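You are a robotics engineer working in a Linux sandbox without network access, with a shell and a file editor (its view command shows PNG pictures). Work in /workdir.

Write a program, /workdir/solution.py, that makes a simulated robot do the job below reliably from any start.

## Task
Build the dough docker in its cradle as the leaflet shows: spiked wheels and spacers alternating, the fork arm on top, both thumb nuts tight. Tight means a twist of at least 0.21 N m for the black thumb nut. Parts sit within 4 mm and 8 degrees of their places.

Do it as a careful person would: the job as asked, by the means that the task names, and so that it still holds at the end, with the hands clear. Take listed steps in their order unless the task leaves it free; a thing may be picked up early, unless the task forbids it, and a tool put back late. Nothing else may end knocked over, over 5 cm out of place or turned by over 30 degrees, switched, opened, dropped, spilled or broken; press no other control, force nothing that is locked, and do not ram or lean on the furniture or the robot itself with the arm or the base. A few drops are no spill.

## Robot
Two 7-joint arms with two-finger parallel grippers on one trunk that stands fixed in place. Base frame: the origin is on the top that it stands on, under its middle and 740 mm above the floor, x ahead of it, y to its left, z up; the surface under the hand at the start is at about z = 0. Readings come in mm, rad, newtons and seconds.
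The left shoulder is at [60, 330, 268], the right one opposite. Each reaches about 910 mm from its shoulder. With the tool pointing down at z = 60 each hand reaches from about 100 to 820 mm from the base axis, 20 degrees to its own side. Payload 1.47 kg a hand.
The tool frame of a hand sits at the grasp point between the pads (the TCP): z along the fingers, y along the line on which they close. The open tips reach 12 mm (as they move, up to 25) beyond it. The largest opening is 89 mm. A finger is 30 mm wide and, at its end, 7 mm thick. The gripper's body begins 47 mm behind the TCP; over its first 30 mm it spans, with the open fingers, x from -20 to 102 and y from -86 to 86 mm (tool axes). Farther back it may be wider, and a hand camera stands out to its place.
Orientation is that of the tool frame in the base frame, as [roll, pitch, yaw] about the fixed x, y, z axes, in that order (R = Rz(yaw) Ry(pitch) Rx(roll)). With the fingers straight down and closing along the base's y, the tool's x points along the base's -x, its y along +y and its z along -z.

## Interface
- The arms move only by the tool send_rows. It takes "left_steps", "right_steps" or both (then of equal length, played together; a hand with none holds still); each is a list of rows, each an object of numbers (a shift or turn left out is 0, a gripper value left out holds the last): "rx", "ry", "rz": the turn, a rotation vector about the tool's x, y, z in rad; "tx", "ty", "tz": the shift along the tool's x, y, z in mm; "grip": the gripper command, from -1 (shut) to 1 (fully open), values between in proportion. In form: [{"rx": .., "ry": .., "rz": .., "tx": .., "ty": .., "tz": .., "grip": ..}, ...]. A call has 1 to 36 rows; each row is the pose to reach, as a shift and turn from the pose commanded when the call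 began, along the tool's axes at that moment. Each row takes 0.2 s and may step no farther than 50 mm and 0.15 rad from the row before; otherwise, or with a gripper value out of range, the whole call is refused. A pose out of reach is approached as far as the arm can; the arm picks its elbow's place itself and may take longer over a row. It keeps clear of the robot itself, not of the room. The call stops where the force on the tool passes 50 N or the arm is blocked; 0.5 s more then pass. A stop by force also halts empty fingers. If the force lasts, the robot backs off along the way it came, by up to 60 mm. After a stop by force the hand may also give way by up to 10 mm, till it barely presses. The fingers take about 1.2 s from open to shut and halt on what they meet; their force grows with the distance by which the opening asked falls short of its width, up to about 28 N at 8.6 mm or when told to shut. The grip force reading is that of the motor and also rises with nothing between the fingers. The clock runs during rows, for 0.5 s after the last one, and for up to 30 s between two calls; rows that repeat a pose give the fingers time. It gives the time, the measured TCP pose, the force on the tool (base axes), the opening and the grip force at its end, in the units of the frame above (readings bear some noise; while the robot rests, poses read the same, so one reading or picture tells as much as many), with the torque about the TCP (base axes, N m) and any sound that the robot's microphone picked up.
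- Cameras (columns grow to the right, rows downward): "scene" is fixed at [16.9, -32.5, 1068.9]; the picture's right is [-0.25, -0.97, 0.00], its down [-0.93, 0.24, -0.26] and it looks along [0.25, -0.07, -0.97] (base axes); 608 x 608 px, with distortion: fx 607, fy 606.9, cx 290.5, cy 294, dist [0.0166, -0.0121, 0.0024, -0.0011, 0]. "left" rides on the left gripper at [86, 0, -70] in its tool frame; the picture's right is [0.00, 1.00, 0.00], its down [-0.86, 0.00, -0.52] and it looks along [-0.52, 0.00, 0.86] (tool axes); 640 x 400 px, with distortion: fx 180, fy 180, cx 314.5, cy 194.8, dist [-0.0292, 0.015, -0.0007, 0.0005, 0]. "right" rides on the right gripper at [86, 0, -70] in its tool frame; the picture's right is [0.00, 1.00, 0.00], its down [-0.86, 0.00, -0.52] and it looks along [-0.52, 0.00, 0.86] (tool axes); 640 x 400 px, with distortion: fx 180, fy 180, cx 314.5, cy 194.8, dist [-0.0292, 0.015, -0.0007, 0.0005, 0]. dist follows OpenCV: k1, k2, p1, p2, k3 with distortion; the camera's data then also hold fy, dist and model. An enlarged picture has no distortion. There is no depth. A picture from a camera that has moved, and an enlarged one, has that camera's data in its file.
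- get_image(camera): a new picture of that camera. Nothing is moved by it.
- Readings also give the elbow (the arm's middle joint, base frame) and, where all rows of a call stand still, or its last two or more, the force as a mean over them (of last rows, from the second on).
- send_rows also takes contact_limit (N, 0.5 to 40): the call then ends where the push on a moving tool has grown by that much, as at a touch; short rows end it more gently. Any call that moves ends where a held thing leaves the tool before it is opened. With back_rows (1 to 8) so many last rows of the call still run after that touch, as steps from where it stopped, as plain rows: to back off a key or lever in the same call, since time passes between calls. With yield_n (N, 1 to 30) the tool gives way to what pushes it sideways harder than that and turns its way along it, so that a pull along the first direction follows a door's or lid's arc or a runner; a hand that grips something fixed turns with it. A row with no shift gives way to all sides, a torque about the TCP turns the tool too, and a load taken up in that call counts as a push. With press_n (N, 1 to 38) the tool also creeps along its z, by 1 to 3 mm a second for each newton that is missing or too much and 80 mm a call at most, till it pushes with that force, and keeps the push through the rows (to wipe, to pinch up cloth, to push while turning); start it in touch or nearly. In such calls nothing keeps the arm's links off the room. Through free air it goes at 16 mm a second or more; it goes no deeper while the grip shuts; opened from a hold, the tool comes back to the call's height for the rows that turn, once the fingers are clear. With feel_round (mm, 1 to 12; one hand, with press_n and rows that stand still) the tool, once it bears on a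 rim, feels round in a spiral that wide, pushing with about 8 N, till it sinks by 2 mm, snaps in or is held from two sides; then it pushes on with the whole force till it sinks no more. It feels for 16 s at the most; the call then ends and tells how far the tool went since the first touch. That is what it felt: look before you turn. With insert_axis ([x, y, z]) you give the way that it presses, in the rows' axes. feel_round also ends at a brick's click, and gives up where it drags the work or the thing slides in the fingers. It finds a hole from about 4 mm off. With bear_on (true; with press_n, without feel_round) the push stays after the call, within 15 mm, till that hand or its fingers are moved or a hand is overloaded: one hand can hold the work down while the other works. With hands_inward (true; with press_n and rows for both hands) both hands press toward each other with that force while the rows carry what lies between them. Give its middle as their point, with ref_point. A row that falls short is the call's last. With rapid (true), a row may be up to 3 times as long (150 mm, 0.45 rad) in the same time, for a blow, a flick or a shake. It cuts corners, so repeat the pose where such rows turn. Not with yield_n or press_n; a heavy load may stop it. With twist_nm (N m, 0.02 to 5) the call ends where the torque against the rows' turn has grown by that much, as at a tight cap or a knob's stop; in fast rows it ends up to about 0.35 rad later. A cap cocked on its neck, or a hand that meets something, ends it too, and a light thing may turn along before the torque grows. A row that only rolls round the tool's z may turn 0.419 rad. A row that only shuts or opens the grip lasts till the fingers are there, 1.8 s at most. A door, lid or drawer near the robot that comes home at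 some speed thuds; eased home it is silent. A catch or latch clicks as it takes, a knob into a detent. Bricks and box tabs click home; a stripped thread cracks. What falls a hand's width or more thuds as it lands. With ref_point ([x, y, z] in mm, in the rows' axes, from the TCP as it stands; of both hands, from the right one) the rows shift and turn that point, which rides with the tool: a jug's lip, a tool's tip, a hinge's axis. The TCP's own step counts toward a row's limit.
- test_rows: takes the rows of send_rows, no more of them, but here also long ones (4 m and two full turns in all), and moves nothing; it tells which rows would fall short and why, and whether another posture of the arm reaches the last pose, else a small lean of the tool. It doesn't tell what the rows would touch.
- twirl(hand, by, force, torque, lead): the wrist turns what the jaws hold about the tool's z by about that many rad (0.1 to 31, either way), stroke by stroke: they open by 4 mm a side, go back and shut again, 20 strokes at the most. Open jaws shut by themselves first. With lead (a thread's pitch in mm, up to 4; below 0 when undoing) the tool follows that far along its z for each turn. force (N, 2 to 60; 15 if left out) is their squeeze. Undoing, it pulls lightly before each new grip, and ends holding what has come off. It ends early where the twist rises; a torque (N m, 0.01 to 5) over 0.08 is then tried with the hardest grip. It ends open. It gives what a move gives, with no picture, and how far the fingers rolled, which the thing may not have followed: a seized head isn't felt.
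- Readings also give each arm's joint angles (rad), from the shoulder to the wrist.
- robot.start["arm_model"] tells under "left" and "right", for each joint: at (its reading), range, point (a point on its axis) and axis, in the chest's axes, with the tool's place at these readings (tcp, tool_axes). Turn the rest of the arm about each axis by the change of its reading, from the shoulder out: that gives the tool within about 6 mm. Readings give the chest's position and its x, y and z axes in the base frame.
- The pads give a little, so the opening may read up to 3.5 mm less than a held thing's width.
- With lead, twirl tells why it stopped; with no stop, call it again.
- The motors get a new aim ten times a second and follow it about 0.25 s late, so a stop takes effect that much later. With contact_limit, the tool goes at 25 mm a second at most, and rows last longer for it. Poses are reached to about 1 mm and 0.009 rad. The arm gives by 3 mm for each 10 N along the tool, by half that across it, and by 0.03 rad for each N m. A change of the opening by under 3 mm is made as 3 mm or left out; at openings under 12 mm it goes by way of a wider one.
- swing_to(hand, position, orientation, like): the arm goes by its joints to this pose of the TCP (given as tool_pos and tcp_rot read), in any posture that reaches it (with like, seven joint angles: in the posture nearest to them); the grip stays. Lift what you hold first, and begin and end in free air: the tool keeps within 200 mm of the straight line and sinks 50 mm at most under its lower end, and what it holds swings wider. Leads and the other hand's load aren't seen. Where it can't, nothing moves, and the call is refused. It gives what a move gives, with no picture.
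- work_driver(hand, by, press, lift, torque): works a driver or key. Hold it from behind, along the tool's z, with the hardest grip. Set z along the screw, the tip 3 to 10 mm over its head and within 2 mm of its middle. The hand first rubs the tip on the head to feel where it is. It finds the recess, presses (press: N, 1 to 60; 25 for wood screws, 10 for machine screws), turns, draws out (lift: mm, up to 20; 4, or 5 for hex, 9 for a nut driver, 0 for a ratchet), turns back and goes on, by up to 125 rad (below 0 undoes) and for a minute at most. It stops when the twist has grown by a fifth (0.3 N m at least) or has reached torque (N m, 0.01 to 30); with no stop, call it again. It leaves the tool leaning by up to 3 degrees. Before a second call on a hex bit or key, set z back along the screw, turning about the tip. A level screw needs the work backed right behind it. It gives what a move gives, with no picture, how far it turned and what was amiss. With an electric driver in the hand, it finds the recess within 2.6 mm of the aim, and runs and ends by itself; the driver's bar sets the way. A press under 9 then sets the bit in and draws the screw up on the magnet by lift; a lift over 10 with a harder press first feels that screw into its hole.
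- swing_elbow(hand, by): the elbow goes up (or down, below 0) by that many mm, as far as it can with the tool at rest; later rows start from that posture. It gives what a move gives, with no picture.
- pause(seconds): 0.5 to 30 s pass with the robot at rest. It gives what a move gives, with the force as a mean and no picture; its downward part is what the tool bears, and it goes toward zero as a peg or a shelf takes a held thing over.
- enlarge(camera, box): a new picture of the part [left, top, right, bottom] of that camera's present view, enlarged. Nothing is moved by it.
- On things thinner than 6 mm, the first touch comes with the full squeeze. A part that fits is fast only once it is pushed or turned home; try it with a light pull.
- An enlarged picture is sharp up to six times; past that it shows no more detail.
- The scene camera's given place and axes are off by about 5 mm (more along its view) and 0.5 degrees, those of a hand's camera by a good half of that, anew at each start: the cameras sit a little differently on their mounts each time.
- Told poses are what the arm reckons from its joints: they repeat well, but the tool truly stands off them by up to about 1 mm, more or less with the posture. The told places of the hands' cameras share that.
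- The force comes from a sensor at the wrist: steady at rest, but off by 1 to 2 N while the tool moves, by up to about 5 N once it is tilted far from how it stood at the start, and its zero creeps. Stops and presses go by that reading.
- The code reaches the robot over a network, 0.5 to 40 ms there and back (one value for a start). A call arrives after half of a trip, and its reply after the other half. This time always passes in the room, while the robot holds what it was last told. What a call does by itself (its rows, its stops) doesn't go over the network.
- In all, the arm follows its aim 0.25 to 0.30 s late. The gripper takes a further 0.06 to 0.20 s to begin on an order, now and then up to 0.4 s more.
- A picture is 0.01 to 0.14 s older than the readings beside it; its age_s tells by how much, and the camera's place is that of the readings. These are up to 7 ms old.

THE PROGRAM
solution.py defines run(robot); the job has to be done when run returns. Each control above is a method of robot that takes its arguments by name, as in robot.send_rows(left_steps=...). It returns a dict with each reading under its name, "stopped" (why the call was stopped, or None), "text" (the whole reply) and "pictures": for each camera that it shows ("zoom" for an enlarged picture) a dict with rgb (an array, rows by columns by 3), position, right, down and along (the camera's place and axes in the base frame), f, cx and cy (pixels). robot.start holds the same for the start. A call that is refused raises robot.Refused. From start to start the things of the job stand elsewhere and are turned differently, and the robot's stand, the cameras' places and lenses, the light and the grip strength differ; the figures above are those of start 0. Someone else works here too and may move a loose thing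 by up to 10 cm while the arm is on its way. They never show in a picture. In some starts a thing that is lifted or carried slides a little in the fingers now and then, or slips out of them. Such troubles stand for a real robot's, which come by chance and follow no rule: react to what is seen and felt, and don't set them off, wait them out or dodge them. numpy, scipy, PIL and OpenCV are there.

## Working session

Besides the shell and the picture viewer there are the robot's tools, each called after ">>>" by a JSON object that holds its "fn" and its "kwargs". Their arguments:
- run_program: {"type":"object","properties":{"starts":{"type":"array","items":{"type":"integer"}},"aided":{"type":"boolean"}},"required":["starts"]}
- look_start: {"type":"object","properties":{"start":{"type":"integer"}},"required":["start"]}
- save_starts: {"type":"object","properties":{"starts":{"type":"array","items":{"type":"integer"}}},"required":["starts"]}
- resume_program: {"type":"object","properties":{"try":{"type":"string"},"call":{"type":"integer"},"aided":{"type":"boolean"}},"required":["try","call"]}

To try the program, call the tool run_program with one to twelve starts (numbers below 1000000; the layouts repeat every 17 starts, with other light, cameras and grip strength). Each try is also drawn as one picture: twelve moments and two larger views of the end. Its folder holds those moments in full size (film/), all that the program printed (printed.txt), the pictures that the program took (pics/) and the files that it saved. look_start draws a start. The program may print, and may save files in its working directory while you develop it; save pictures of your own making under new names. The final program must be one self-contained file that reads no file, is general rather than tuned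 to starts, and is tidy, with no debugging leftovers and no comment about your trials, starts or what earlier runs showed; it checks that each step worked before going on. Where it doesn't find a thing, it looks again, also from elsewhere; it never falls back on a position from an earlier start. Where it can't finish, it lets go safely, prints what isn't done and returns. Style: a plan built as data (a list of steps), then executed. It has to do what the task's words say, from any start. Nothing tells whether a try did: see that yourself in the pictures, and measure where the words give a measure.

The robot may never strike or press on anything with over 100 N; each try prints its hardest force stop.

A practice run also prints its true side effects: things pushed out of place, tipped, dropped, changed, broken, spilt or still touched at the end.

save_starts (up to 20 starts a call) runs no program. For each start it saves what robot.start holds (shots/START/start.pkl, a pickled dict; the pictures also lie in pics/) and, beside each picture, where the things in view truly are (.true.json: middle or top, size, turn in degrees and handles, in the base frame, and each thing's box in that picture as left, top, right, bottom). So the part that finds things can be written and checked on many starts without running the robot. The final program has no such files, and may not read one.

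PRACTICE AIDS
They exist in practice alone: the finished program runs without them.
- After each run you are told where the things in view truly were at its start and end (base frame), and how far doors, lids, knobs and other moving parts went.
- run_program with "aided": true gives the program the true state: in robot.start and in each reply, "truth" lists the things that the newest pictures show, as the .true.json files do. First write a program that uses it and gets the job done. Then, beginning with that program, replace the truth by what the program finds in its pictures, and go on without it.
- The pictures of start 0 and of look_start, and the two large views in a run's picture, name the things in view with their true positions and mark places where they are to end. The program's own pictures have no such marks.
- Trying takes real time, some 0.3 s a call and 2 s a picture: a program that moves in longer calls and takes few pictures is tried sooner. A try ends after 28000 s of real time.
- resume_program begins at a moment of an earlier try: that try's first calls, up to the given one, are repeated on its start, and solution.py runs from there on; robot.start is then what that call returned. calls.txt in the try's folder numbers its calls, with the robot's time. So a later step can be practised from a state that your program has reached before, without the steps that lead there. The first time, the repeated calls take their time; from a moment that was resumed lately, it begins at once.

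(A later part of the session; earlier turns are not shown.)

```bash
cd /workdir && ls && wc -l src/*.py && ls runs | tail -20 && cat build.py
```

```text
build.py
cap.log
cap.py
cap12.log
cap2.py
cap2a.log
cap2b.log
cap4.log
core.py
cs.py
d2.py
dev.py
dims.py
drop.py
e1.py
e10.py
e11.py
e12.py
e2.py
e3.py
e4.py
e5.py
e6.py
e7.py
e8.py
e9.py
e_res.py
e_tmp.py
ed.py
fixture.py
held.pkl
held_cases.py
lib0.py
m0.py
m1.py
m2.py
mendL2.pkl
mendR2.pkl
mont.py
new12.txt
o1.txt
o2.txt
old12.txt
p20.py
pics
push.pkl
replay.py
runs
seen.pkl
seen_cases.py
sheet.py
shots
solution.py
spy.py
src
src_v1
src_v10
src_v2
src_v3
src_v4
src_v5
src_v6
src_v7
src_v8
src_v9
start0
t1.py
t10.py
t11.py
t12.py
t13.py
t14.py
t15.py
t16.py
t17.py
t18.py
t19.py
t2.py
t20.py
t21.py
t22.py
t23.py
t24.py
t25.py
t26.out
t26.py
t27.py
t28.py
t29.py
t3.py
t30.py
t31.py
t32.py
t33.py
t34.py
t4.py
t40.png
t40.py
t41.png
t41.py
t42.py
t43.png
t43.py
t44.png
t44.py
t45.png
t46.py
t47.py
t48.py
t49.py
t5.py
t50.py
t51.py
t52.py
t53.py
t54.py
t55.py
t6.py
t60.png
t60.py
t61.png
t61.py
t62.py
t63.png
t63.py
t64.py
t65.py
t66.py
t7.py
t8.py
t9.py
taps.py
tr.sh
v
   115 src/a_base.py
   100 src/b_shapes.py
   178 src/c_parts.py
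   143 src/d_view.py
   246 src/e_fit.py
   275 src/f_arm.py
   226 src/g_pilot.py
   185 src/h_scout.py
   487 src/i_fitter.py
    29 src/j_plan.py
  1984 total
039_start131
039_start2
039_start51
040_start108
040_start12
040_start125
040_start131
041_start136
041_start137
041_start138
041_start142
041_start143
041_start145
041_start146
041_start147
041_start148
041_start150
041_start151
041_start152
042_start148
import sys,glob,re
src=''.join(open(f).read() for f in sorted(glob.glob('src/*.py')))
open('core.py','w').write(src+'\ndef say(*a):\n    if VERBOSE: print(*a)\nVERBOSE=True\n')
args=sys.argv[1:]
if args==['final']:
    src=''.join(l for l in src.splitlines(True) if not re.match(r'\s*say\(',l))
else:
    src+=''.join('\n'+open(a).read() for a in args)+open('spy.py').read()
open('solution.py','w').write(src.rstrip()+'\n')
```

```bash
cd /workdir && ls runs/042* && tail -60 runs/042*/trace.txt | cut -c1-260; cat runs/042*/printed.txt | tail -40 | cut -c1-240
```

```text
calls.txt
film
film.png
log.pkl
pics
printed.txt
solution.py
trace.txt
EXAMINE spiked wheel 0.74 [ 502.64 -116.76    4.84] yaw 5.8 tilt 0.3
>> Trouble with the spiked wheel 4 on the axle: neither hand can get hold of the spiked wheel.
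#22 818s swing r  [503.1, -222.9, 290.3] F [-0.2, 0.5, 0.3] M [-0.08, -0.03, 0.01] w 66.8 0.0
#23 enlarge right 
hints spiked wheel True []
hints spiked wheel False []
#24 821s swing r  [189.6, -436.0, 289.8] F [-0.3, 0.4, 0.4] M [-0.06, -0.05, 0.02] w 66.8 0.0
#25 enlarge right 
#26 824s swing r  [369.8, -546.7, 290.2] F [-0.2, 0.1, 0.2] M [-0.03, -0.05, 0.02] w 66.8 0.1
#27 enlarge right 
#28 830s swing r  [394.6, -272.4, 289.8] F [-0.3, 0.1, 0.3] M [-0.02, -0.06, 0.01] w 66.8 0.0
#29 enlarge right 
#30 836s swing r  [233.8, -273.0, 290.1] F [-0.2, -0.2, 0.4] M [0.02, -0.04, 0.01] w 66.8 0.0
#31 enlarge right 
#32 844s swing r  [173.8, -58.1, 290.4] F [-0.3, 0.2, 0.3] M [-0.04, -0.06, 0.02] w 66.8 0.0
#33 enlarge right 
#34 846s swing r  [374.0, -58.8, 289.7] F [-0.2, 0.3, 0.4] M [-0.05, -0.04, 0.02] w 66.8 0.0
#35 enlarge right 
#36 849s swing r  [371.3, 203.7, 290.3] F [-0.4, 0.2, 0.2] M [-0.03, -0.08, 0.02] w 66.8 0.0
#37 enlarge right 
#38 851s swing r  [191.1, 93.5, 289.6] F [-0.4, 0.1, 0.4] M [-0.02, -0.06, 0.01] w 66.8 0.0
#39 enlarge right 
hints spiked wheel True [(np.float64(0.48), [407.0, 105.0, 24.0]), (np.float64(0.46), [408.0, 195.0, 24.0]), (np.float64(0.42), [504.0, -117.0, 3.0]), (np.float64(0.38), [320.0, 199.0, 23.0]), (np.float64(0.24), [315.0, 196.0, 23.0]), (np.float64(0.23), [408.0
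#40 859s swing r  [452.1, 105.6, 254.9] F [-0.1, 0.2, 0.3] M [-0.03, -0.03, 0.01] w 66.8 0.1
#41 enlarge right 
#42 864s swing r  [466.2, 12.0, 255.0] F [-0.1, 0.3, 0.4] M [-0.06, -0.03, 0.01] w 66.8 0.0
#43 enlarge right 
EXAMINE spiked wheel 0.74 [404.75 108.15  30.22] yaw -0.0 tilt 0.1
PICK right spiked wheel [404.75 108.15  31.  ] heading -135 tilt 0 [ 0.   -0.   18.81] 54.7
#44 871s swing r  [405.5, 107.3, 249.3] F [-0.3, 0.1, 0.2] M [-0.03, -0.05, 0.02] w 66.8 0.0
#45 873s send_ r  [404.5, 108.0, 250.1] F [-0.1, 0.2, 0.1] M [-0.04, -0.02, 0.01] w 74.8 0.0
#46 enlarge right 
follow spiked wheel 0.76 [404.89 107.93  31.02] by [ 0.14 -0.22  0.02] [-0.12  0.07  0.02]
#47 880s send_ r {'contact_limit': 7.0} [404.9, 108.0, 94.4] F [-0.2, 0.1, 0.2] M [-0.03, -0.04, 0.01] w 74.8 0.1
#48 enlarge right 
follow spiked wheel 0.73 [404.76 108.02  30.95] by [-0.13  0.09 -0.07] [-0.11  0.22 -0.03]
#49 881s send_ r {'contact_limit': 7.0} [405.0, 108.3, 75.0] F [-0.4, 0.3, 0.2] M [-0.06, -0.06, 0.01] w 74.8 0.1
#50 884s send_ r {'contact_limit': 5.0} [404.5, 108.1, 50.1] F [-0.2, 0.5, 0.1] M [-0.08, -0.03, 0.01] w 74.8 0.1
#51 886s send_ r  [404.5, 108.1, 50.1] F [-0.3, 0.3, 0.4] M [-0.04, -0.07, 0.01] w 54.8 26.9
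#52 888s send_ r {'contact_limit': 7.0} [404.8, 108.4, 74.4] F [-0.3, 0.0, 0.2] M [-0.02, -0.05, 0.01] w 54.8 26.9
#53 890s send_ r  [404.4, 107.8, 249.5] F [-0.4, 0.2, 0.0] M [-0.04, -0.06, 0.01] w 54.8 27.0
#54 893s swing r  [469.7, -212.7, 249.7] F [-0.4, 0.2, 0.2] M [-0.04, -0.05, 0.01] w 54.8 27.4
#55 enlarge right 
follow frame 0.86 [ 303.41 -183.87   22.85] by [0.08 0.27 0.05] [-0.1   0.13 -0.22]
#56 895s send_ r  [387.9, -189.0, 249.6] F [-0.2, 0.0, 0.3] M [-0.01, -0.03, 0.01] w 54.8 27.2
#57 897s send_ r {'contact_limit': 7.0} [387.5, -189.0, 216.9] F [-0.4, 0.2, 0.1] M [-0.04, -0.06, 0.01] w 54.8 27.7
#58 enlarge right 
follow frame 0.86 [ 303.4  -183.87   22.75] by [-0.02 -0.   -0.1 ] [ 0.01  0.04 -0.04]
held 0.76 [ 1.38 -0.62 18.52] by [ 1.08 -0.89 -0.63] [-0.12 -0.02  0.07]
#59 898s send_ r {'contact_limit': 7.0} [388.8, -189.7, 209.8] F [-0.3, 0.2, 0.2] M [-0.04, -0.04, 0.01] w 54.8 26.7
#60 906s send_ r {'contact_limit': 4.0} [389.6, -189.4, 137.9] F [-0.3, 0.0, 0.1] M [-0.01, -0.04, 0.02] w 54.8 27.0
height 23.37 of 23.1 0.0 (-0.2, 0) at [-0.38  0.09]
#61 907s send_ r  [389.6, -189.4, 137.9] F [-0.1, 0.0, 0.3] M [-0.01, -0.02, 0.01] w 66.8 0.0
#62 908s send_ r {'contact_limit': 7.0} [388.7, -189.6, 162.8] F [-0.3, 0.0, 0.4] M [-0.01, -0.04, 0.01] w 66.8 0.0
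#63 910s send_ r  [389.2, -188.8, 247.8] F [-0.3, 0.0, 0.6] M [-0.01, -0.04, 0.01] w 66.8 0.1
#64 enlarge right 
CHECK spiked wheel 4 on the axle 0.74 [-0.08  0.29 -0.04] [-0.03  0.03  1.58]
>> spiked wheel 4 on the axle True
#65 914s swing r  [224.0, -468.5, 389.1] F [-0.2, 0.1, 0.5] M [-0.03, -0.01, 0.0] w 66.8 0.0
TIME 231 {'swing_to': 51, 'enlarge': 17, 'send_rows': 18} cpu 142 MB 231 Sat Dec 26 14:51:07 2026
Trouble with the spiked wheel 4 on the axle: neither hand can get hold of the spiked wheel.
Trouble with the spiked wheel 4 on the axle: neither hand can get hold of the spiked wheel.
Trouble with the spiked wheel 4 on the axle: neither hand can get hold of the spiked wheel.
spiked wheel 4 on the axle True
```

```bash
cd /workdir && cat src/i_fitter.py
```

```text
# ---------------------------------------------------------------- handling the parts

ATTEMPTS = 12
TIGHTENING = 0.3        # N m, comfortably over the 0.21 asked for
THREAD_PITCH = 1.0
DRAG = 45.0             # how far a hemmed-in part is dragged
STROKE = 2.5            # how far the wrist turns a nut in one go
LEANS = np.radians(np.arange(-180, 180, 15))
STEEPEST = -0.55        # the tool's z points at least this much downward in a grasp
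LAYING_LEANS = (-0.7, 0.85)
PAD_SHIFTS = grid(sorted(np.arange(-12, 12.1, 1.5), key=abs), [0], np.arange(8, -0.6, -0.5))
# Where a part is tried on its guide, along the tool's x and y. The camera looks along x, the less certain way.
TAPS = ((-0.2, 0), (0.6, 0), (-1.0, 0), (-0.2, 0), (-0.2, 0.8), (-0.2, -0.8), (1.4, 0), (-1.8, 0),
        (0.6, 0.9), (-1.0, -0.9), (0.6, -0.9), (-1.0, 0.9), (2.2, 0), (-2.6, 0), (0, 1.7), (0, -1.7))
ASIDES = (0, 0.8, -0.8, 0, 1.5, -1.5, 0.4, -0.4, 2.2, -2.2)     # where the frame is tried, across its pocket


@dataclass(eq=False)
class Step:
    """One part to be fitted."""
    words: str
    shape: Shape
    host: Shape
    seat: np.ndarray        # the part's final pose in the host's axes
    guide_top: float        # the height, on the host, of the pocket's rim or of the stud's tip
    thread: float = 0.0     # how far above its seat it comes to rest before it is screwed down
    dip: float = 0.0        # the tilt with which it goes in toe first

    @property
    def entry(self):
        """The height above the seat at which the part hangs just clear of its guide."""
        return self.guide_top + 12 - self.shape.foot(self.seat)

    @property
    def toe_down(self):
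        return turned_about(HEEL, (0, -self.dip, 0))

    def release(self, load):
        """The height above the seat at which the stud would come too near the gripper's body,
        or the finger tips would meet what lies under the part."""
        tool = self.seat @ inverse(load.frame)
        tips = apply(tool, tip_reach(load.width) * UP)
        return max(self.guide_top - 40 - tool[2, 3], self.shape.foot(self.seat) - tips[2], 0.0)

    def at(self, host, seat, height):
        return host.frame @ pose((0, 0, height)) @ seat


def righted(thing):
    """The same pose of a part with its better side up: square on its floor if it lies flat, and else,
    if the part is round, with its y axis level."""
    shape, frame = thing.shape, thing.frame
    if shape.reversible and frame[2, 2] < 0:
        frame = frame @ pose(turn=(math.pi, 0, 0))
    flat = upright(thing.position, yaw_of(frame))
    if tilt_of(frame) < min(0.04, 2 / shape.size) and abs(shape.gap(flat)) < 3:
        return shifted(flat, -shape.gap(flat) * UP)
    return frame if shape.period else frame @ upright(0, math.atan2(frame[2, 1], frame[2, 0]))


class Fitter:
    """Picks the parts up and fits them."""

    def __init__(self, bench, pilot, scout):
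        self.bench, self.pilot, self.scout = bench, pilot, scout
        self.failed = []        # tool poses at which a pick came to nothing
        self.taken_from = None  # where the part in the hand lay
        self.offered = None     # the arm that has held this step's part over its guide, and the seat
        self.unscrewed = 0.0    # how far this step's nut still has to go down

    # ---- planning

    def awkwardness(self, arm, tool):
        """Low where the last joint stands near its middle."""
        inward = arm.kinematics.shoulder - tool[:3, 3]
        return abs(wrap(heading_of(tool) - math.atan2(inward[1], inward[0])))

    def way_in(self, arm, step, load):
        """For a load in the hand: the seat, the route to it and a posture from which to sight it, or None."""
        host, grasp = self.bench.the(step.host), inverse(load.frame)
        release, spared = step.release(load), self.bench.all_of(step.shape)

        def cost(seat):
            beside_post = abs(abs(heading_of(seat @ grasp)) - 2.3)
            return beside_post + 0.3 * self.awkwardness(arm, host.frame @ seat @ grasp)

        for seat in sorted((step.seat @ upright(0, turn) for turn in step.shape.turns), key=cost):
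            goal = step.at(host, seat, release) @ grasp
            route = self.pilot.route(arm, goal, load, TIGHT, step.entry - release, spared)
            dipped = step.at(host, seat, release) @ step.toe_down @ grasp
            if route is None or arm.kinematics.trace(route.joints, route.top, dipped, 0.06) is None:
                continue
            for aside in (0.55, -0.55):
                lookout = shifted(route.top, 85 * compass(heading_of(route.top) + aside))
                joints = arm.kinematics.trace(route.joints, route.top, lookout, 0.08)
                if joints is not None and is_clear(apply(lookout, arm.cloud), self.pilot.obstacles(arm, *spared), 8):
                    return seat, route, lookout, joints
        return None

    def way_to(self, arm, thing, grasps, spare):
        """The route to the first of the grasps, each a tool pose on the thing and a width, that can be taken."""
        for grasp, width in grasps:
            goal = thing.frame @ grasp
            if goal[2, 2] < STEEPEST and all(np.linalg.norm(twist_between(other, goal) * ((1,), (30,))) > 6
                                             for other in self.failed):
                route = self.pilot.route(arm, goal, Thing(thing.shape, inverse(grasp), width), spare, spared=[thing])
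                if route:
                    return route
        return None

    def square_grasps(self, arm, thing, grip):
        """The ways to take a part in a grip from which it can be fitted, the handiest first."""
        grasps = [(grip.tool(turn), grip.width) for turn in thing.shape.turns]
        return sorted(grasps, key=lambda grasp: self.awkwardness(arm, thing.frame @ grasp[0]))

    def tips_fit(self, thing, width, spare, tool, shifts):
        """For which shifts of the tool the fingers' ends, open or shut to a width, keep clear of all but a thing."""
        tips = np.vstack([hand_cloud(width + play, spare) for play in (0, JAW_PLAY[spare])])
        points = apply(tool, tips[tips[:, 2] > tip_reach(width) - 14] + shifts[:, None])
        near = [solid for solid in self.bench.obstacles(thing) if solid.distance(thing.position) < 70]
        return np.all([solid.distance(points).min(1) > 0.35 for solid in near], axis=0)

    def leaning_grasps(self, arm, thing, spare):
        """Grasps across a part's usual width, first those from which it can best be laid down flat."""
        grip, options = thing.shape.grips[0], []
        contacts = grid((-grip.spread, grip.spread), [0], np.linspace(-4, 4, 9))
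        for turn, lean in itertools.product(thing.shape.turns, LEANS):
            grasp = replace(grip, bite=0.0, lean=lean).tool(turn)
            tool = thing.frame @ grasp
            if tool[2, 2] < STEEPEST and abs(tool[2, 1]) < 0.5:
                along, _, behind = (PAD_SHIFTS[:, None] + apply(pose(turn=(0, -lean, 0)), contacts)).T
                depths = np.clip(np.minimum(behind, FINGER_HALF_WIDTH - np.abs(along)), 0, 8).reshape(2, 9, -1)
                depths = depths.mean(1).min(0) * self.tips_fit(thing, grip.width, spare, tool, PAD_SHIFTS)
                left_over = abs(lean - np.clip(lean, *LAYING_LEANS))
                if depths.max() > 1:
                    cost = (10 * left_over + abs(lean) + 3 * abs(tool[2, 1]) + 3 / depths.max()
                            + 0.2 * self.awkwardness(arm, tool))
                    options.append((cost, grasp @ pose(PAD_SHIFTS[depths.argmax()]), grip.width))
        return [option[1:] for option in sorted(options, key=lambda option: option[0])]

    def free_bearings(self, arm, thing):
        """The directions in which a part can be dragged, first those that lead to the most room."""
        bench, hull = self.bench, thing.hull + 2 * UP
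        obstacles, crowd = self.pilot.obstacles(arm, thing), bench.holders + bench.solids(thing)
        bearings = [bearing for bearing in yaw_of(bench.board) + np.arange(24) * math.pi / 12
                    if is_clear(np.vstack(np.linspace(hull, hull + DRAG * compass(bearing), 8)[1:]), obstacles, -1.5)]
        return sorted(bearings, key=lambda bearing: -min(solid.distance(thing.position + DRAG * compass(bearing))
                                                         for solid in crowd))

    def dragging_poses(self, arm, thing, bearing):
        """Tool poses with a corner of the shut fingers in the hole of a flat part, or else just behind the part."""
        shape, options = thing.shape, []
        offsets = (grid((0, 2, 4), (0, 2, -2), [-shape.foot(np.eye(4))]) if thing.lies_flat
                   else grid(-shape.size - np.arange(12), (0, 2, -2, 4, -4), (1, 3, 5)))
        places, costs = apply(upright(thing.position, bearing), offsets), np.abs(offsets) @ (0.5, 1, 1)
        outward = math.atan2(*(thing.position - arm.kinematics.shoulder)[1::-1])
        corners = grid((-FINGER_HALF_WIDTH, FINGER_HALF_WIDTH), (-7, 7), [tip_reach(0)])
        for toward, lean, turn, side in itertools.product(outward + np.array([0, -0.3, 0.3]), (0.5, 0.7),
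                                                          (0.7, 2.4, 1.1, 2.0, 1.85), (1, -1)):
            tool = pose(turn=lean * compass(toward + math.pi / 2)) @ tool_pose(0, toward + side * turn)
            shifts = (places - min(apply(tool, corners), key=lambda corner: corner[2])) @ tool[:3, :3]
            points = apply(inverse(tool), thing.hull) - shifts[:, None]
            gaps = np.min([solid.distance(points).min(1) for solid in hand_solids(0)], axis=0)
            fitting = self.tips_fit(thing, 0, BARE, tool, shifts) & (thing.lies_flat | (gaps > 0.8))
            if fitting.any():
                options.append((costs[fitting].min(), tool @ pose(shifts[fitting][costs[fitting].argmin()])))
        return [tool for _, tool in sorted(options, key=lambda option: option[0])]

    def way_to_drag(self, arm, thing):
        """A route to where the shut fingers can drag a part, and the shift by which to drag it; or None."""
        obstacles = self.pilot.obstacles(arm, thing)
        for bearing in self.free_bearings(arm, thing)[:4]:
            for tool in self.dragging_poses(arm, thing, bearing):
                end, load = shifted(tool, DRAG * compass(bearing)), Thing(thing.shape, inverse(tool) @ thing.frame, 0.1)
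                if is_clear(apply(end, hand_cloud(0, BARE)), obstacles):
                    route = self.pilot.route(arm, tool, load, BARE, spared=[thing])
                    if route and arm.kinematics.trace(route.joints, route.top, end, 0.04) is not None:
                        return route, DRAG * compass(bearing)
        return None

    def way_down(self, arm, load, taker):
        """A route on which to lay a load on a free spot of the board within the taker's easy reach, or None."""
        bench, shape = self.bench, load.shape
        if shape is FRAME:      # it stays upright only on its own stand
            return self.pilot.route(arm, self.taken_from @ inverse(load.frame), load, TIGHT)
        spots = apply(bench.board, grid(np.arange(-120, 121, 20), np.arange(-400, 401, 20), [0]))
        crowd = bench.holders + bench.solids()
        room = np.min([solid.distance(spots + height * UP) for solid in crowd for height in (5, 60, 120)], axis=0)
        for hand in (arm, taker):
            distance = np.linalg.norm((spots - hand.kinematics.shoulder)[:, :2], axis=1)
            room[(distance < 270) | (distance > 610)] = 0
        costs = np.linalg.norm(spots - arm.tool[:3, 3], axis=1) / 5 - np.minimum(room - shape.size, 55)
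        axis = load.frame[:3, 2]
        lean = np.clip(math.atan2(axis[0], -axis[2]), *LAYING_LEANS)
        cloud = np.vstack([hand_cloud(round(load.width)), load.hull])
        for index in [index for index in np.argsort(costs) if room[index] > shape.size + 15][:40]:
            tools = [tool_pose(spots[index], heading, lean) for heading in np.arange(12) * math.pi / 6]
            for tool in sorted(tools, key=lambda tool: self.awkwardness(arm, tool)):
                tool = shifted(tool, spots[index] - (tool @ load.frame)[:3, 3])
                tool = shifted(tool, (BOARD_TOP + 1 - apply(tool, cloud)[:, 2].min()) * UP)
                route = self.pilot.route(arm, tool, load, TIGHT)
                if route:
                    return route
        return None

    # ---- moving

    def settle(self, arm, goal, short=3.0):
        """Goes gently down to a goal; a touch a little short of it is good enough."""
        if arm.line(goal, 2.5, contact_limit=5.0) and np.linalg.norm(goal[:3, 3] - arm.tool[:3, 3]) > short:
            raise Trouble(f"the {arm.name} hand met something on its way down")

    def pick(self, arm, thing, route):
        shape, grasp, width = thing.shape, inverse(route.load.frame), route.load.width
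        say('PICK', arm.name, shape.name, thing.position, 'heading %.0f tilt %.0f' % (math.degrees(heading_of(route.goal)), 180 - math.degrees(tilt_of(route.goal))), inverse(grasp)[:3, 3], width)
        self.failed.append(route.goal)
        self.pilot.travel(arm, route.joints, route.top, route.way_out)
        arm.open_to(route.opening)
        views = [self.scout.look(arm, thing)]
        self.scout.follow(thing, views)
        arm.glide(shifted(thing.frame @ grasp, route.rise * UP + 20 * route.way_out))
        views.append(self.scout.look(arm, thing))
        self.scout.follow(thing, views)
        goal = thing.frame @ grasp
        arm.glide(shifted(goal, route.rise * UP))
        self.bench.things.remove(thing)
        self.settle(arm, goal)
        arm.send([{"grip": -1.0}], None)
        shut = arm.opening
        if abs(shut - width) > 3:
            arm.open_to(route.opening)
            raise Trouble(f"the fingers shut to {shut:.0f} mm, which is not the {shape.name}")
        arm.load = Thing(shape, inverse(arm.tool) @ thing.frame, width)
        self.taken_from = thing.frame
        self.pilot.rise(arm)
        self.failed.pop()

    def drag(self, arm, thing, route, shift):
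        """Drags a part that is too hemmed in to be grasped, and looks where it came to lie."""
        say('DRAG', arm.name, thing.position, shift, route.goal[:3, 3], route.goal[:3, 2], math.degrees(heading_of(route.goal)))
        self.pilot.travel(arm, route.joints, route.top, route.way_out)
        arm.open_to(0.0)
        arm.glide(shifted(route.goal, route.rise * UP))
        self.bench.things.remove(thing)
        arm.line(shifted(route.goal, 4 * UP), 2.5, contact_limit=2.0)
        arm.line(shifted(route.goal, -6 * thing.lies_flat * UP), 1.0, contact_limit=2.0)
        arm.line(shifted(arm.aim, shift), 2.0, contact_limit=6.0)
        self.scout.search_near(thing.position + shift / 2)

    def lay_down(self, arm, taker):
        """Lays what the hand holds on a free spot; returns how it should now lie."""
        load = arm.load
        route = self.way_down(arm, load, taker)
        if route is None:
            raise Trouble(f"there is no free spot for the {load.shape.name}")
        say('LAY', (route.goal @ load.frame)[:3, 3], 'tilt %.0f' % math.degrees(tilt_of(route.goal @ load.frame)))
        self.pilot.travel(arm, route.joints, route.top, route.way_out)
        arm.glide(shifted(route.goal, route.rise * UP))
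        self.settle(arm, route.goal, short=15.0)
        arm.open_to(route.opening)
        return arm.tool @ load.frame

    def restage(self, arm, taker):
        """Lays what the hand holds down and looks how it came to lie."""
        shape, self.offered = arm.load.shape, None
        guess = self.lay_down(arm, taker)
        self.scout.note(shape, *self.scout.examine(shape, guess))
        self.scout.search_near(guess[:3, 3])

    def fetch(self, step):
        """Gets a part squarely into a hand that can fit it, first moving the part if it lies awkwardly."""
        shape = step.shape
        for _ in range(5):
            arms = sorted(self.bench.arms, key=lambda arm: arm.parked)
            takers = [(arm, grip) for grip in shape.grips for arm in arms
                      if self.way_in(arm, step, Thing(shape, inverse(grip.tool()), grip.width))]
            if not takers:
                raise Trouble(f"neither hand can reach the {shape.name}'s place")
            self.bench.the(shape)
            host = self.bench.the(step.host)
            parts = sorted(self.bench.all_of(shape), key=lambda part: level_distance(part.position, host.position))
            for part in parts:
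                part.frame = righted(part)
            for spare, part, (arm, grip) in itertools.product((ROOMY, TIGHT), parts, takers):
                route = self.way_to(arm, part, self.square_grasps(arm, part, grip), spare)
                if route:
                    self.pick(arm, part, route)
                    return arm
            self.move_aside(parts, takers[0][0])
        raise Trouble(f"the {shape.name} will not lie so that it can be taken")

    def move_aside(self, parts, taker):
        """Moves one of the parts to a free spot, taking it in whatever way it can be taken."""
        options = [(part, arm) for part in parts if part.shape is not FRAME for arm in sorted(
            self.bench.arms, key=lambda arm: level_distance(arm.kinematics.shoulder, part.position))]
        for spare, (part, arm) in itertools.product((TIGHT, SNUG), options):
            route = self.way_to(arm, part, self.leaning_grasps(arm, part, spare), spare)
            if route:
                self.pick(arm, part, route)
                return self.restage(arm, taker)
        for part, arm in options:
            way = self.way_to_drag(arm, part)
            if way:
                return self.drag(arm, part, *way)
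        self.failed.clear()
        self.bench.things = [thing for thing in self.bench.things if thing not in parts]
        raise Trouble(f"neither hand can get hold of the {parts[0].shape.name}")

    def sight(self, arm, host, views):
        """Measures anew where the host stands and how the part sits in the fingers."""
        load, tool = arm.load, arm.tool
        held = Thing(load.shape, tool @ load.frame)
        underside = held.hull[held.hull[:, 2] < held.hull[:, 2].min() + 12]
        guides = host.hull[np.linalg.norm((host.hull - underside.mean(0)) * (1, 1, 2), axis=1) < 95]
        view = self.scout.look(arm, host, np.vstack([underside, guides]), 6.0)
        self.scout.follow(host, views + [view.behind(held.solids)])
        score, frame = find_in_fingers(load, tool, (tip_reach(load.width) - 5) * UP, view)
        say('held', round(score, 2), (inverse(tool) @ frame)[:3, 3], 'by', (inverse(tool) @ frame - load.frame)[:3, 3], np.degrees(tool[:3, :3].T @ turn_of(frame @ inverse(held.frame))))
        if score < FAIR:
            raise Trouble(f"the {load.shape.name} cannot be made out in the fingers")
        load.frame = inverse(tool) @ frame

    def insert(self, arm, step):
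        """Lowers the part in the hand onto its guide and lets go."""
        host, load = self.bench.the(step.host), arm.load
        way = self.way_in(arm, step, load)
        if way is None:
            self.restage(arm, arm)
            raise Trouble(f"the {step.shape.name} could not be fitted the way it was held")
        seat, route, lookout, joints = way
        self.pilot.travel(arm, joints, lookout)
        views = [self.scout.look(arm, host).behind(Thing(load.shape, arm.tool @ load.frame).solids)]
        self.scout.follow(host, views)
        arm.line(route.top)
        arm.way_out, self.offered, self.unscrewed = route.way_out, (arm, seat), step.thread
        if step.shape is FRAME:     # a small slip moves its foot a long way
            self.sight(arm, host, views)
        attempt, offsets = (self.slip_in, ASIDES) if step.dip else (self.slip_on, TAPS)
        for offset in offsets:
            arm.glide(step.at(host, seat, step.entry + 3) @ inverse(load.frame))
            self.sight(arm, host, views)
            if attempt(arm, step, host, seat, offset):
                arm.open_to(route.opening)
                return
        raise Trouble(f"the {step.shape.name} does not go onto its place")

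    def slip_in(self, arm, step, cradle, seat, aside):
        """Tries the frame in its pocket, and tells whether it is in. The toe goes down till the heel meets the rim,
        then on to the pocket's end, where the heel drops in as well."""
        held, grasp = arm.load.frame, inverse(arm.load.frame)
        start = step.at(cradle, seat, step.entry) @ pose((2.5, aside, 0)) @ step.toe_down @ grasp
        arm.glide(start)
        slack = (start - arm.tool)[:3, :3] @ apply(held, FOOT)      # the arm leaves small turns out
        arm.glide(shifted(start, slack - 4 * UP))
        say('slack', slack)
        for move in (pose((0, 0, -20)), pose((-4, 0, 0)), pose((0, 0, -8)), inverse(step.toe_down), pose((0, 0, -12))):
            arm.line(arm.aim @ held @ move @ grasp, 2.0, contact_limit=4.0)
            say('foot', apply(inverse(cradle.frame) @ arm.tool @ held, ((-100, 0, 0), HEEL)).ravel(), aside)
        return apply(inverse(cradle.frame) @ arm.tool @ held, FOOT)[2] < 0.6 * POCKET_DEPTH

    def slip_on(self, arm, step, host, seat, offset):
        """Tries a part on its stud; tells whether it got far enough down to be let go."""
        grasp, release = inverse(arm.load.frame) @ pose((*offset, 0)), step.release(arm.load)
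        arm.glide(step.at(host, seat, step.entry - 4) @ grasp)
        arm.line(step.at(host, seat, release if release > 3 else step.thread - 4) @ grasp, 2.0, contact_limit=4.0)
        height = (inverse(host.frame @ seat) @ arm.tool @ arm.load.frame)[2, 3]
        say('height', round(height, 2), 'of', round(release, 1), step.thread, offset, 'at', (inverse(arm.tool) @ step.at(host, seat, height) - arm.load.frame)[:2, 3] * -1)
        if step.thread and height < step.thread - 3:
            raise Trouble("the nut does not come to rest on the stud")
        return height < release + step.thread + 2.5

    def return_to(self, arm, step):
        """Brings the open hand back over a nut that sits on its stud."""
        host = self.bench.the(step.host)
        nut = Thing(step.shape, step.at(host, step.seat, self.unscrewed))
        route = self.way_to(arm, nut, self.square_grasps(arm, nut, step.shape.grips[0]), TIGHT)
        if route is None:
            raise NoWay(f"the {arm.name} hand cannot get back to the nut")
        self.pilot.travel(arm, route.joints, route.top)
        arm.open_to(route.opening)
        self.scout.follow(host, [self.scout.look(arm, host)])

    def tighten(self, arm, step):
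        """Screws a nut down until the wrist feels the tightening torque. The hand is wound back first,
        so that its strokes keep to the middle of the wrist's range and leave the elbow at rest."""
        host = self.bench.the(step.host)
        for _ in range(8):
            turn, back = heading_of(inverse(host.frame) @ arm.tool), arm.roll + STROKE / 2
            for share in (0.5, 1.0) if abs(back) > 1.5 else (1.0,):
                grasp = step.shape.grips[0].tool(turn + share * back)
                arm.glide(step.at(host, step.seat, self.unscrewed + 4) @ grasp)
            self.settle(arm, step.at(host, step.seat, self.unscrewed) @ grasp)
            stopped = arm.call("twirl", hand=arm.name, by=6 * STROKE, force=15, torque=TIGHTENING, lead=THREAD_PITCH)
            self.unscrewed = max(self.unscrewed - THREAD_PITCH * arm.readings["fingers rolled"] / (2 * math.pi), 0.0)
            if stopped and "torque" in stopped and self.unscrewed < step.thread / 3:
                return
            if stopped:
                raise Trouble(f"the nut stopped turning before it was down: {stopped}")
        raise Trouble("the nut turns without getting tight")

    def find_on_guide(self, step, seat, views):
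        """The support and the pose of a part that should sit on its seat, but may be caught above it."""
        shape, host = step.shape, self.bench.the(step.host)
        views = [view.behind(host.solids) for view in views]
        guesses = [host.frame @ seat @ upright(0, turn) for turn in ((0, -0.17, 0.17) if shape is WHEEL else (0,))]
        seated = best_fit(shape, guesses, views, SEATED, 2.0)
        caught = best_match(shape, guesses, np.arange(-3, step.entry, 1.5)[:, None] * host.frame[:3, 2], views, LYING)
        return caught if caught[0] > seated[0] + 0.08 else seated

    def check(self, arm, step, seat):
        """Sees that the part sits on its seat, and books it as built."""
        bench, shape, host = self.bench, step.shape, self.bench.the(step.host)
        self.pilot.rise(arm)
        for take_views in (lambda: [self.scout.look(arm, host, Thing(shape, host.frame @ seat).hull, 25.0)],
                           lambda: self.scout.views_of(host)):
            score, frame = self.find_on_guide(step, seat, take_views())
            error = inverse(host.frame @ seat) @ frame
            say('CHECK', step.words, round(score, 2), error[:3, 3], np.degrees(turn_of(error)))
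            if score > HINT and math.hypot(*error[:2, 3]) < 3 and -5 < error[2, 3] < 3 and tilt_of(error) < 0.1:
                if shape is FRAME:
                    bench.things.remove(host)
                    bench.things.append(Thing(FRAME, frame))
                    bench.built.append(Thing(CRADLE, inverse(frame) @ host.frame))
                else:
                    bench.built.append(Thing(shape, seat))
                return
        if score > SURE and shape in (FRAME, FORK):     # these can be taken off again
            bench.things.append(Thing(shape, frame))
        raise Trouble(f"the {shape.name} is not on its seat")

    def perform(self, step):
        """Fits a part, unless one has left the hand over the guide and lies nowhere else, and checks it."""
        holder = next((arm for arm in self.bench.arms if arm.load), None)
        if holder or not self.offered or self.bench.missing(step.shape) <= 0:
            self.offered = None
            self.insert(holder or self.fetch(step), step)
        elif step.thread:
            self.return_to(self.offered[0], step)
        arm, seat = self.offered
        if step.thread:
            self.tighten(arm, step)
        self.check(arm, step, seat)

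    def take_stock(self):
        """Takes the hand up and finds what is missing; if nothing is, what the hand holds is laid down to be
        taken afresh."""
        arm = min(self.bench.arms, key=lambda arm: arm.parked)
        self.pilot.rise(arm)
        if not self.scout.surveyed:
            self.scout.survey()
        elif any(self.bench.missing(shape) > 0 for shape in KINDS):
            self.scout.search_near(arm.tool[:3, 3])
        elif arm.load and arm.load.shape is not FRAME:
            self.restage(arm, arm)

    def accomplish(self, step):
        """Tries a step until it is done or the attempts are used up; tells whether it is done."""
        self.offered, self.failed = None, []
        for attempt in range(ATTEMPTS):
            try:
                if attempt or not self.scout.surveyed:
                    self.take_stock()
                self.perform(step)
                return True
            except Trouble as trouble:
                print(f"Trouble with the {step.words}: {trouble}.")
        return False

    def let_go(self, arm):
        """Lays what the hand holds on a free spot, or else lowers it until something bears it."""
        with contextlib.suppress(Trouble):
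            self.lay_down(arm, arm)
        if arm.load:
            arm.line(shifted(arm.aim, -apply(arm.aim, arm.cloud)[:, 2].min() * UP), 5.0, contact_limit=4.0)
            arm.open_to(arm.opening + JAW_PLAY[TIGHT])

    def withdraw(self):
        """Leaves the hands empty and clear of the work."""
        for arm in sorted(self.bench.arms, key=lambda arm: arm.parked) if self.scout.surveyed else ():
            try:
                if arm.load:
                    self.let_go(arm)
                self.pilot.park(arm)
            except Trouble as trouble:
                print(f"Trouble in withdrawing: {trouble}.")
```

```bash
cd /workdir && cat src/a_base.py src/c_parts.py src/j_plan.py
```

```text
"""Builds the dough docker in its cradle: frame, wheels and spacers, fork arm, thumb nuts.

Lengths are in mm, angles in rad, poses are 4 x 4 matrices in the base frame.
"""
import contextlib
import copy
import functools
import itertools
import math
from dataclasses import dataclass, replace

import cv2
import numpy as np
from scipy import ndimage
from scipy.spatial.transform import Rotation

# ---------------------------------------------------------------- geometry

UP = np.array([0.0, 0.0, 1.0])


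class Trouble(Exception):
    """A step did not work out."""


class NoWay(Trouble):
    """An arm cannot get there, and has not tried to."""


def wrap(angle, period=2 * math.pi):
    return (angle + period / 2) % period - period / 2


def unit(vector):
    return vector / np.linalg.norm(vector, axis=-1, keepdims=True)


def pose(position=(0, 0, 0), turn=(0, 0, 0)):
    """A pose from a position and a rotation vector."""
    result = np.eye(4)
    result[:3, :3] = cv2.Rodrigues(np.array(turn, float))[0]
    result[:3, 3] = position
    return result


def upright(position, yaw=0.0):
    return pose(position, (0, 0, yaw))


def shifted(frame, shift):
    result = frame.copy()
    result[:3, 3] += shift
    return result


def turned_about(point, turn):
    return pose(point, turn) @ pose(-np.asarray(point, float))


def turn_of(frame):
    return Rotation.from_matrix(frame[:3, :3]).as_rotvec()


def yaw_of(frame):
    return math.atan2(frame[1, 0], frame[0, 0])


def tilt_of(frame):
    return math.acos(np.clip(frame[2, 2], -1, 1))


def apply(frame, points):
    return np.asarray(points, float) @ frame[:3, :3].T + frame[:3, 3]


def inverse(frame):
    return np.linalg.inv(frame)


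def tool_pose(position, heading, lean=0.0):
    """Fingers down, the camera looking toward `heading`; a lean above 0 raises the camera."""
    return upright(position, heading) @ np.diag([-1.0, 1.0, -1.0, 1.0]) @ pose(turn=(0, lean, 0))


def heading_of(tool):
    return math.atan2(-tool[0, 1], tool[1, 1])


def twist_between(start, end):
    """The shift and the rotation vector that lead from one pose to another, in the first one's axes."""
    change = inverse(start) @ end
    return np.array([change[:3, 3], turn_of(change)])


def between(start, end, pace):
    """Poses along the straight way from one pose to another, at most `pace` mm apart."""
    twist = twist_between(start, end)
    count = max(math.ceil(max(np.linalg.norm(twist, axis=1) * (1, 200)) / pace), 1)
    return [start @ pose(*twist * (index + 1) / count) for index in range(count)]


def level_distance(one, other):
    return math.hypot(one[0] - other[0], one[1] - other[1])


def grid(*axes):
    """All points of the lattice spanned by the given coordinates."""
    return np.stack(np.meshgrid(*axes, indexing="ij"), -1).reshape(-1, len(axes)).astype(float)


def compass(angles):
    angles = np.asarray(angles, float)
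    return np.stack([np.cos(angles), np.sin(angles), np.zeros_like(angles)], -1)


# ---------------------------------------------------------------- the parts

@dataclass(eq=False)
class Grip:
    """A way to hold a part, in the part's axes."""
    width: float            # between the jaws
    bite: float             # how far the tips reach past the point held
    point: tuple = (0, 0, 0)
    heading: float = 0.0
    lean: float = 0.0
    spread: float = 0.0     # how far to either side of the point held the pads meet the part

    def tool(self, turn=0.0):
        """The tool's pose, with the grip turned about the part's z."""
        return (upright(0, turn) @ tool_pose(self.point, self.heading, self.lean)
                @ pose((0, 0, self.bite - tip_reach(self.width))))


@dataclass(eq=False)
class Shape:
    """What a kind of thing looks like and how much room it takes, in its own frame."""
    name: str
    solids: list                # hide its own edges
    edges: np.ndarray
    count: int = 1
    rim: list = ()              # take up room as well
    holder: list = ()           # what it stands on at first
    period: float = 2 * math.pi  # it looks the same after this turn about z; 0 for any turn
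    reversible: bool = False
    face: float = None          # the height of the edges that give it away from above
    tint: str = None            # the colour that gives it away
    floors: tuple = ()          # heights that it may rest on
    tilts: tuple = ()           # tilts, in degrees, that it may rest at
    grips: list = ()            # from which it can be fitted, the best first

    def __post_init__(self):
        self.bulk = [*self.solids, *self.rim]
        self.hull = np.vstack([solid.skin(max(solid.half) / 4) for solid in self.bulk])
        self.size = float(np.linalg.norm(self.hull, axis=1).max())
        self.turns = np.arange(0, 2 * math.pi - 0.01, self.period or math.pi / 12)

    def foot(self, frame):
        """The height of its lowest point in that pose."""
        return float(apply(frame, self.hull)[:, 2].min())

    def has_room(self, frame, solids):
        """Whether its middle, in that pose, lies outside all the solids."""
        return is_clear(apply(frame, [self.hull.mean(0)]), solids, 2)

    def gap(self, frame):
        """How far it hovers, in that pose, above the nearest of its floors."""
        return min((self.foot(frame) - floor for floor in self.floors), key=abs)


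BOARD_TOP = 14.0
PERCHES = (18.0, 23.0, 32.0)    # the tops of the stands, the cradle's plate and the parts, where a dropped part may lie
AXLE, POST = pose((-85, 0, 0)), pose((-25, 0, 0))
COLLAR_TOP, SHOULDER, STUD_TOP, HANDLE_HEIGHT = 11.0, 137.6, 154.6, 74.0
HANDLE_MIDDLE = pose((48.5, 0, HANDLE_HEIGHT), (0, math.pi / 2, 0))
FOOT, HEEL = np.array([-55, 0, 0]), np.array([-10, 0, 0])       # the middle and the rear end of the frame's foot
POCKET_DEPTH = 8.0
LEAFLET = Solid(pose((256, 295, 115), (0, 0.52, 0)), np.array([8.0, 214, 154]))     # from the board's middle


def model_handle():
    edges = [flanks((0, 0, -45.5), (0, 0, 45.5), (13.5, 13.5), 10), ring(13.5, -47.5, 16), ring(13.5, 47.5, 16)]
    return Shape("handle", [cylinder(13.5, (-47.5, 47.5))], np.vstack(edges))


def model_frame():
    solids = [box((-100, -10), (-13, 13), (0, 7.2)), cylinder(10.5, (0, COLLAR_TOP), AXLE),
              HANDLE.solids[0].at(HANDLE_MIDDLE), cylinder(9.5, (-51.5, 51.5), HANDLE_MIDDLE),
              cylinder(5, (-73.5, -48.5), HANDLE_MIDDLE)]
    edges = [rectangle((-99.5, -10.5), (-12.5, 12.5), 7.6, (10, 5)), placed(AXLE, ring(10.5, COLLAR_TOP, 16)),
             placed(HANDLE_MIDDLE, HANDLE.edges)]
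    for column, radius in ((AXLE, 6.0), (POST, 7.0)):
        solids += [cylinder(radius, (0, SHOULDER - 1), column), cylinder(3, (SHOULDER - 1, STUD_TOP - 1), column)]
        edges.append(placed(column, flanks((0, 0, 15), (0, 0, 134), (radius, radius), 8), ring(2, STUD_TOP, 16),
                            flanks((0, 0, 140), (0, 0, 153), (3, 3), 3), ring(radius, SHOULDER - 1, 16),
                            ring(radius - 1, SHOULDER, 16)))
    stand = [box((-115, 90), (-80, 25), (-4, 0)), box((58, 78), (-14, 14), (0, 60))]
    studs = [cylinder(3.5, (SHOULDER - 1, STUD_TOP), column) for column in (AXLE, POST)]
    by_handle = [Grip(27.0, 13.0, (8, 0, 78), lean=lean) for lean in (0.58, 0.3, 0.8, 0.16)]
    by_post = [Grip(14.0, bite, (-25, 0, 92), side * math.pi / 2, lean)      # for a frame that lies on its side
               for bite, lean in ((0.0, -0.8), (3.0, -1.0)) for side in (1, -1)]
    return Shape("frame", solids, np.vstack(edges), rim=studs, holder=stand, tint="blue", floors=(18, 23, BOARD_TOP),
                 grips=by_handle + by_post)


def model_cradle():
    """The cradle, with the middle of its pocket's floor as the origin."""
    rest = (112.3, 127.3)
    solids = [box((-90.2, 159.8), (-50, 50), (-9, 0)), box(rest, (-19.7, 19.7), (0, 60))]
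    edges = [rectangle((-89.4, 159.0), (-49.2, 49.2), 0, (14, 7))]
    for side in (1, -1):
        solids += [box((-52, 52), (14 * side, 20 * side), (0, POCKET_DEPTH)),
                   box((46 * side, 52 * side), (-20, 20), (0, POCKET_DEPTH)),
                   box(rest, (15 * side, 19.7 * side), (60, 74))]
        edges += [rectangle(rest, (15 * side, 19.7 * side), 74, (3, 1)),
                  *(stroke((x, 19.7 * side, 3), (x, 19.7 * side, 71), 6) for x in rest)]
    for length, width in ((51.9, 19.9), (46.0, 14.0)):
        edges += [rectangle((-length, length), (-width, width), z, (12, 6)) for z in (0, 7.8)]
    return Shape("cradle", solids, np.vstack(edges), face=7.8, floors=(BOARD_TOP,))


def model_wheel():
    spike = np.vstack([flanks((18.5, 0, 0), (26, 0, 0), (3.2, 2.3), 2), stroke((28.5, -1, 0), (28.5, 1, 0), 1)])
    edges = [ring(17, 4.3), ring(6.5, 4.3, 16), *(placed(upright(0, k * math.pi / 6), spike) for k in range(12))]
    peg = [box((-30, 30), (-30, 30), (-17, -13)), cylinder(10, (-13, -5)), cylinder(5.5, (-5, 5))]
    return Shape("spiked wheel", [cylinder(17, (-4.3, 4.3))], np.vstack(edges), 7,
                 rim=[cylinder(28.5, (-2, 2)), cylinder(16, (-5, 5))], holder=peg, period=math.pi / 6,
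                 reversible=True, face=0.0, floors=(26, BOARD_TOP, 0), tilts=(15, 30, 50),
                 grips=[Grip(54.7, bite, heading=math.pi / 12, spread=7.4) for bite in (5.0, 3.0)])


def model_spacer():
    edges = [flanks((0, 0, -3.8), (0, 0, 3.8), (12.5, 12.5), 3)]
    for side in (1, -1):
        edges += [ring(12.5, 3.8 * side), ring(11.8, 4.5 * side), ring(7.2, 4.5 * side, 16), ring(6.5, 3.8 * side, 16)]
    return Shape("spacer", [cylinder(12.5, (-3.8, 3.8))], np.vstack(edges), 6, rim=[cylinder(11.8, (-4.5, 4.5))],
                 period=0, reversible=True, tint="blue", floors=(BOARD_TOP, 0), tilts=(22, 45, 68, 90),
                 grips=[Grip(25.0, 3.0)])


def model_fork():
    edges = [rectangle((-44.6, 44.6), (-12.6, 12.6), 3, (10, 4)),
             *(placed(pose((x, 0, 0)), ring(4, 3, 20)) for x in (-30, 30))]
    rails = [box((x - 3, x + 3), (-19, 19), (-11, -3)) for x in (-15, 15)]
    return Shape("fork arm", [box((-45, 45), (-13, 13), (-3, 3))], np.vstack(edges), holder=rails, period=math.pi,
                 reversible=True, face=3.0, floors=(26, BOARD_TOP, 0), tilts=(15, 30), grips=[Grip(26.0, 2.0)])


def model_nut():
    edges = [ring(14.3, 8.5), ring(4, 8.5, 16), ring(14.3, -4.5), flanks((0, 0, -4), (0, 0, 8), (14.8, 14.8), 4),
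             ring(6.7, -8.3, 16), flanks((0, 0, -8), (0, 0, -5), (7.2, 7.2), 2)]
    return Shape("thumb nut", [cylinder(14.3, (-4.5, 8.5)), cylinder(6.7, (-8.3, -4.5))], np.vstack(edges), 2,
                 rim=[cylinder(14.9, (-4, 8))], period=0, face=8.5, tint="dark", floors=(BOARD_TOP, 0),
                 tilts=(22, 45, 68, 90, 120, 150, 180), grips=[Grip(30.0, 4.0)])


def model_board():
    """The work board, with its top's middle as the origin; its holder is the room around it."""
    room = [box((-900, 900), (-1200, 1400), (-100, -BOARD_TOP)), box((-900, 900), (-900, -565), (-100, 1500)),
            box((365, 900), (-1200, 1400), (-100, 1500)), box((-300, 900), (817, 1400), (-100, 500)),
            cylinder(130, (-20, 30), pose((-15, 717, 0))), LEAFLET]
    return Shape("board", [box((-160, 160), (-440, 440), (-BOARD_TOP, 0))],
                 rectangle((-160, 160), (-440, 440), 0, (20, 50)), holder=room)


HANDLE = model_handle()
FRAME, CRADLE, WHEEL, SPACER, FORK, NUT, BOARD = (model() for model in (
    model_frame, model_cradle, model_wheel, model_spacer, model_fork, model_nut, model_board))


@dataclass(eq=False)
class Thing:
    """A thing whose pose is known."""
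    shape: Shape
    frame: np.ndarray
    width: float = 0.0      # between the jaws, while it is held

    @property
    def position(self):
        return self.frame[:3, 3]

    @property
    def lies_flat(self):
        return abs(self.frame[2, 2]) > 0.99

    @property
    def solids(self):
        return [solid.at(self.frame) for solid in self.shape.bulk]

    @property
    def hull(self):
        return apply(self.frame, self.shape.hull)


# ---------------------------------------------------------------- the job

def make_plan():
    """The leaflet's steps in their order."""
    plan = [Step("frame in the cradle", FRAME, CRADLE, pose(-FOOT), POCKET_DEPTH, dip=0.045)]
    height = COLLAR_TOP
    for index in range(WHEEL.count + SPACER.count):
        shape = (WHEEL, SPACER)[index % 2]
        half = -shape.foot(np.eye(4))
        plan.append(Step(f"{shape.name} {index // 2 + 1} on the axle", shape, FRAME,
                         AXLE @ pose((0, 0, height + half)), STUD_TOP))
        height += 2 * half
    plan.append(Step("fork arm on the studs", FORK, FRAME, (AXLE + POST) / 2 @ pose((0, 0, SHOULDER + 3)), STUD_TOP))
    for name, column in (("axle", AXLE), ("post", POST)):
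        plan.append(Step(f"thumb nut tight on the {name}", NUT, FRAME, column @ pose((0, 0, SHOULDER + 14.4)),
                         STUD_TOP, thread=6.0))
    return plan


def run(robot):
    readings = dict(robot.start)
    bench = Bench(robot.start, [Arm(robot, readings, name) for name in ("right", "left")])
    pilot = Pilot(bench)
    fitter = Fitter(bench, pilot, Scout(robot, bench, pilot))
    plan = make_plan()
    while plan and fitter.accomplish(plan[0]):
        plan.pop(0)
    fitter.withdraw()
    print("Not done: " + "; ".join(step.words for step in plan) + "." if plan else "The dough docker is built.")
```

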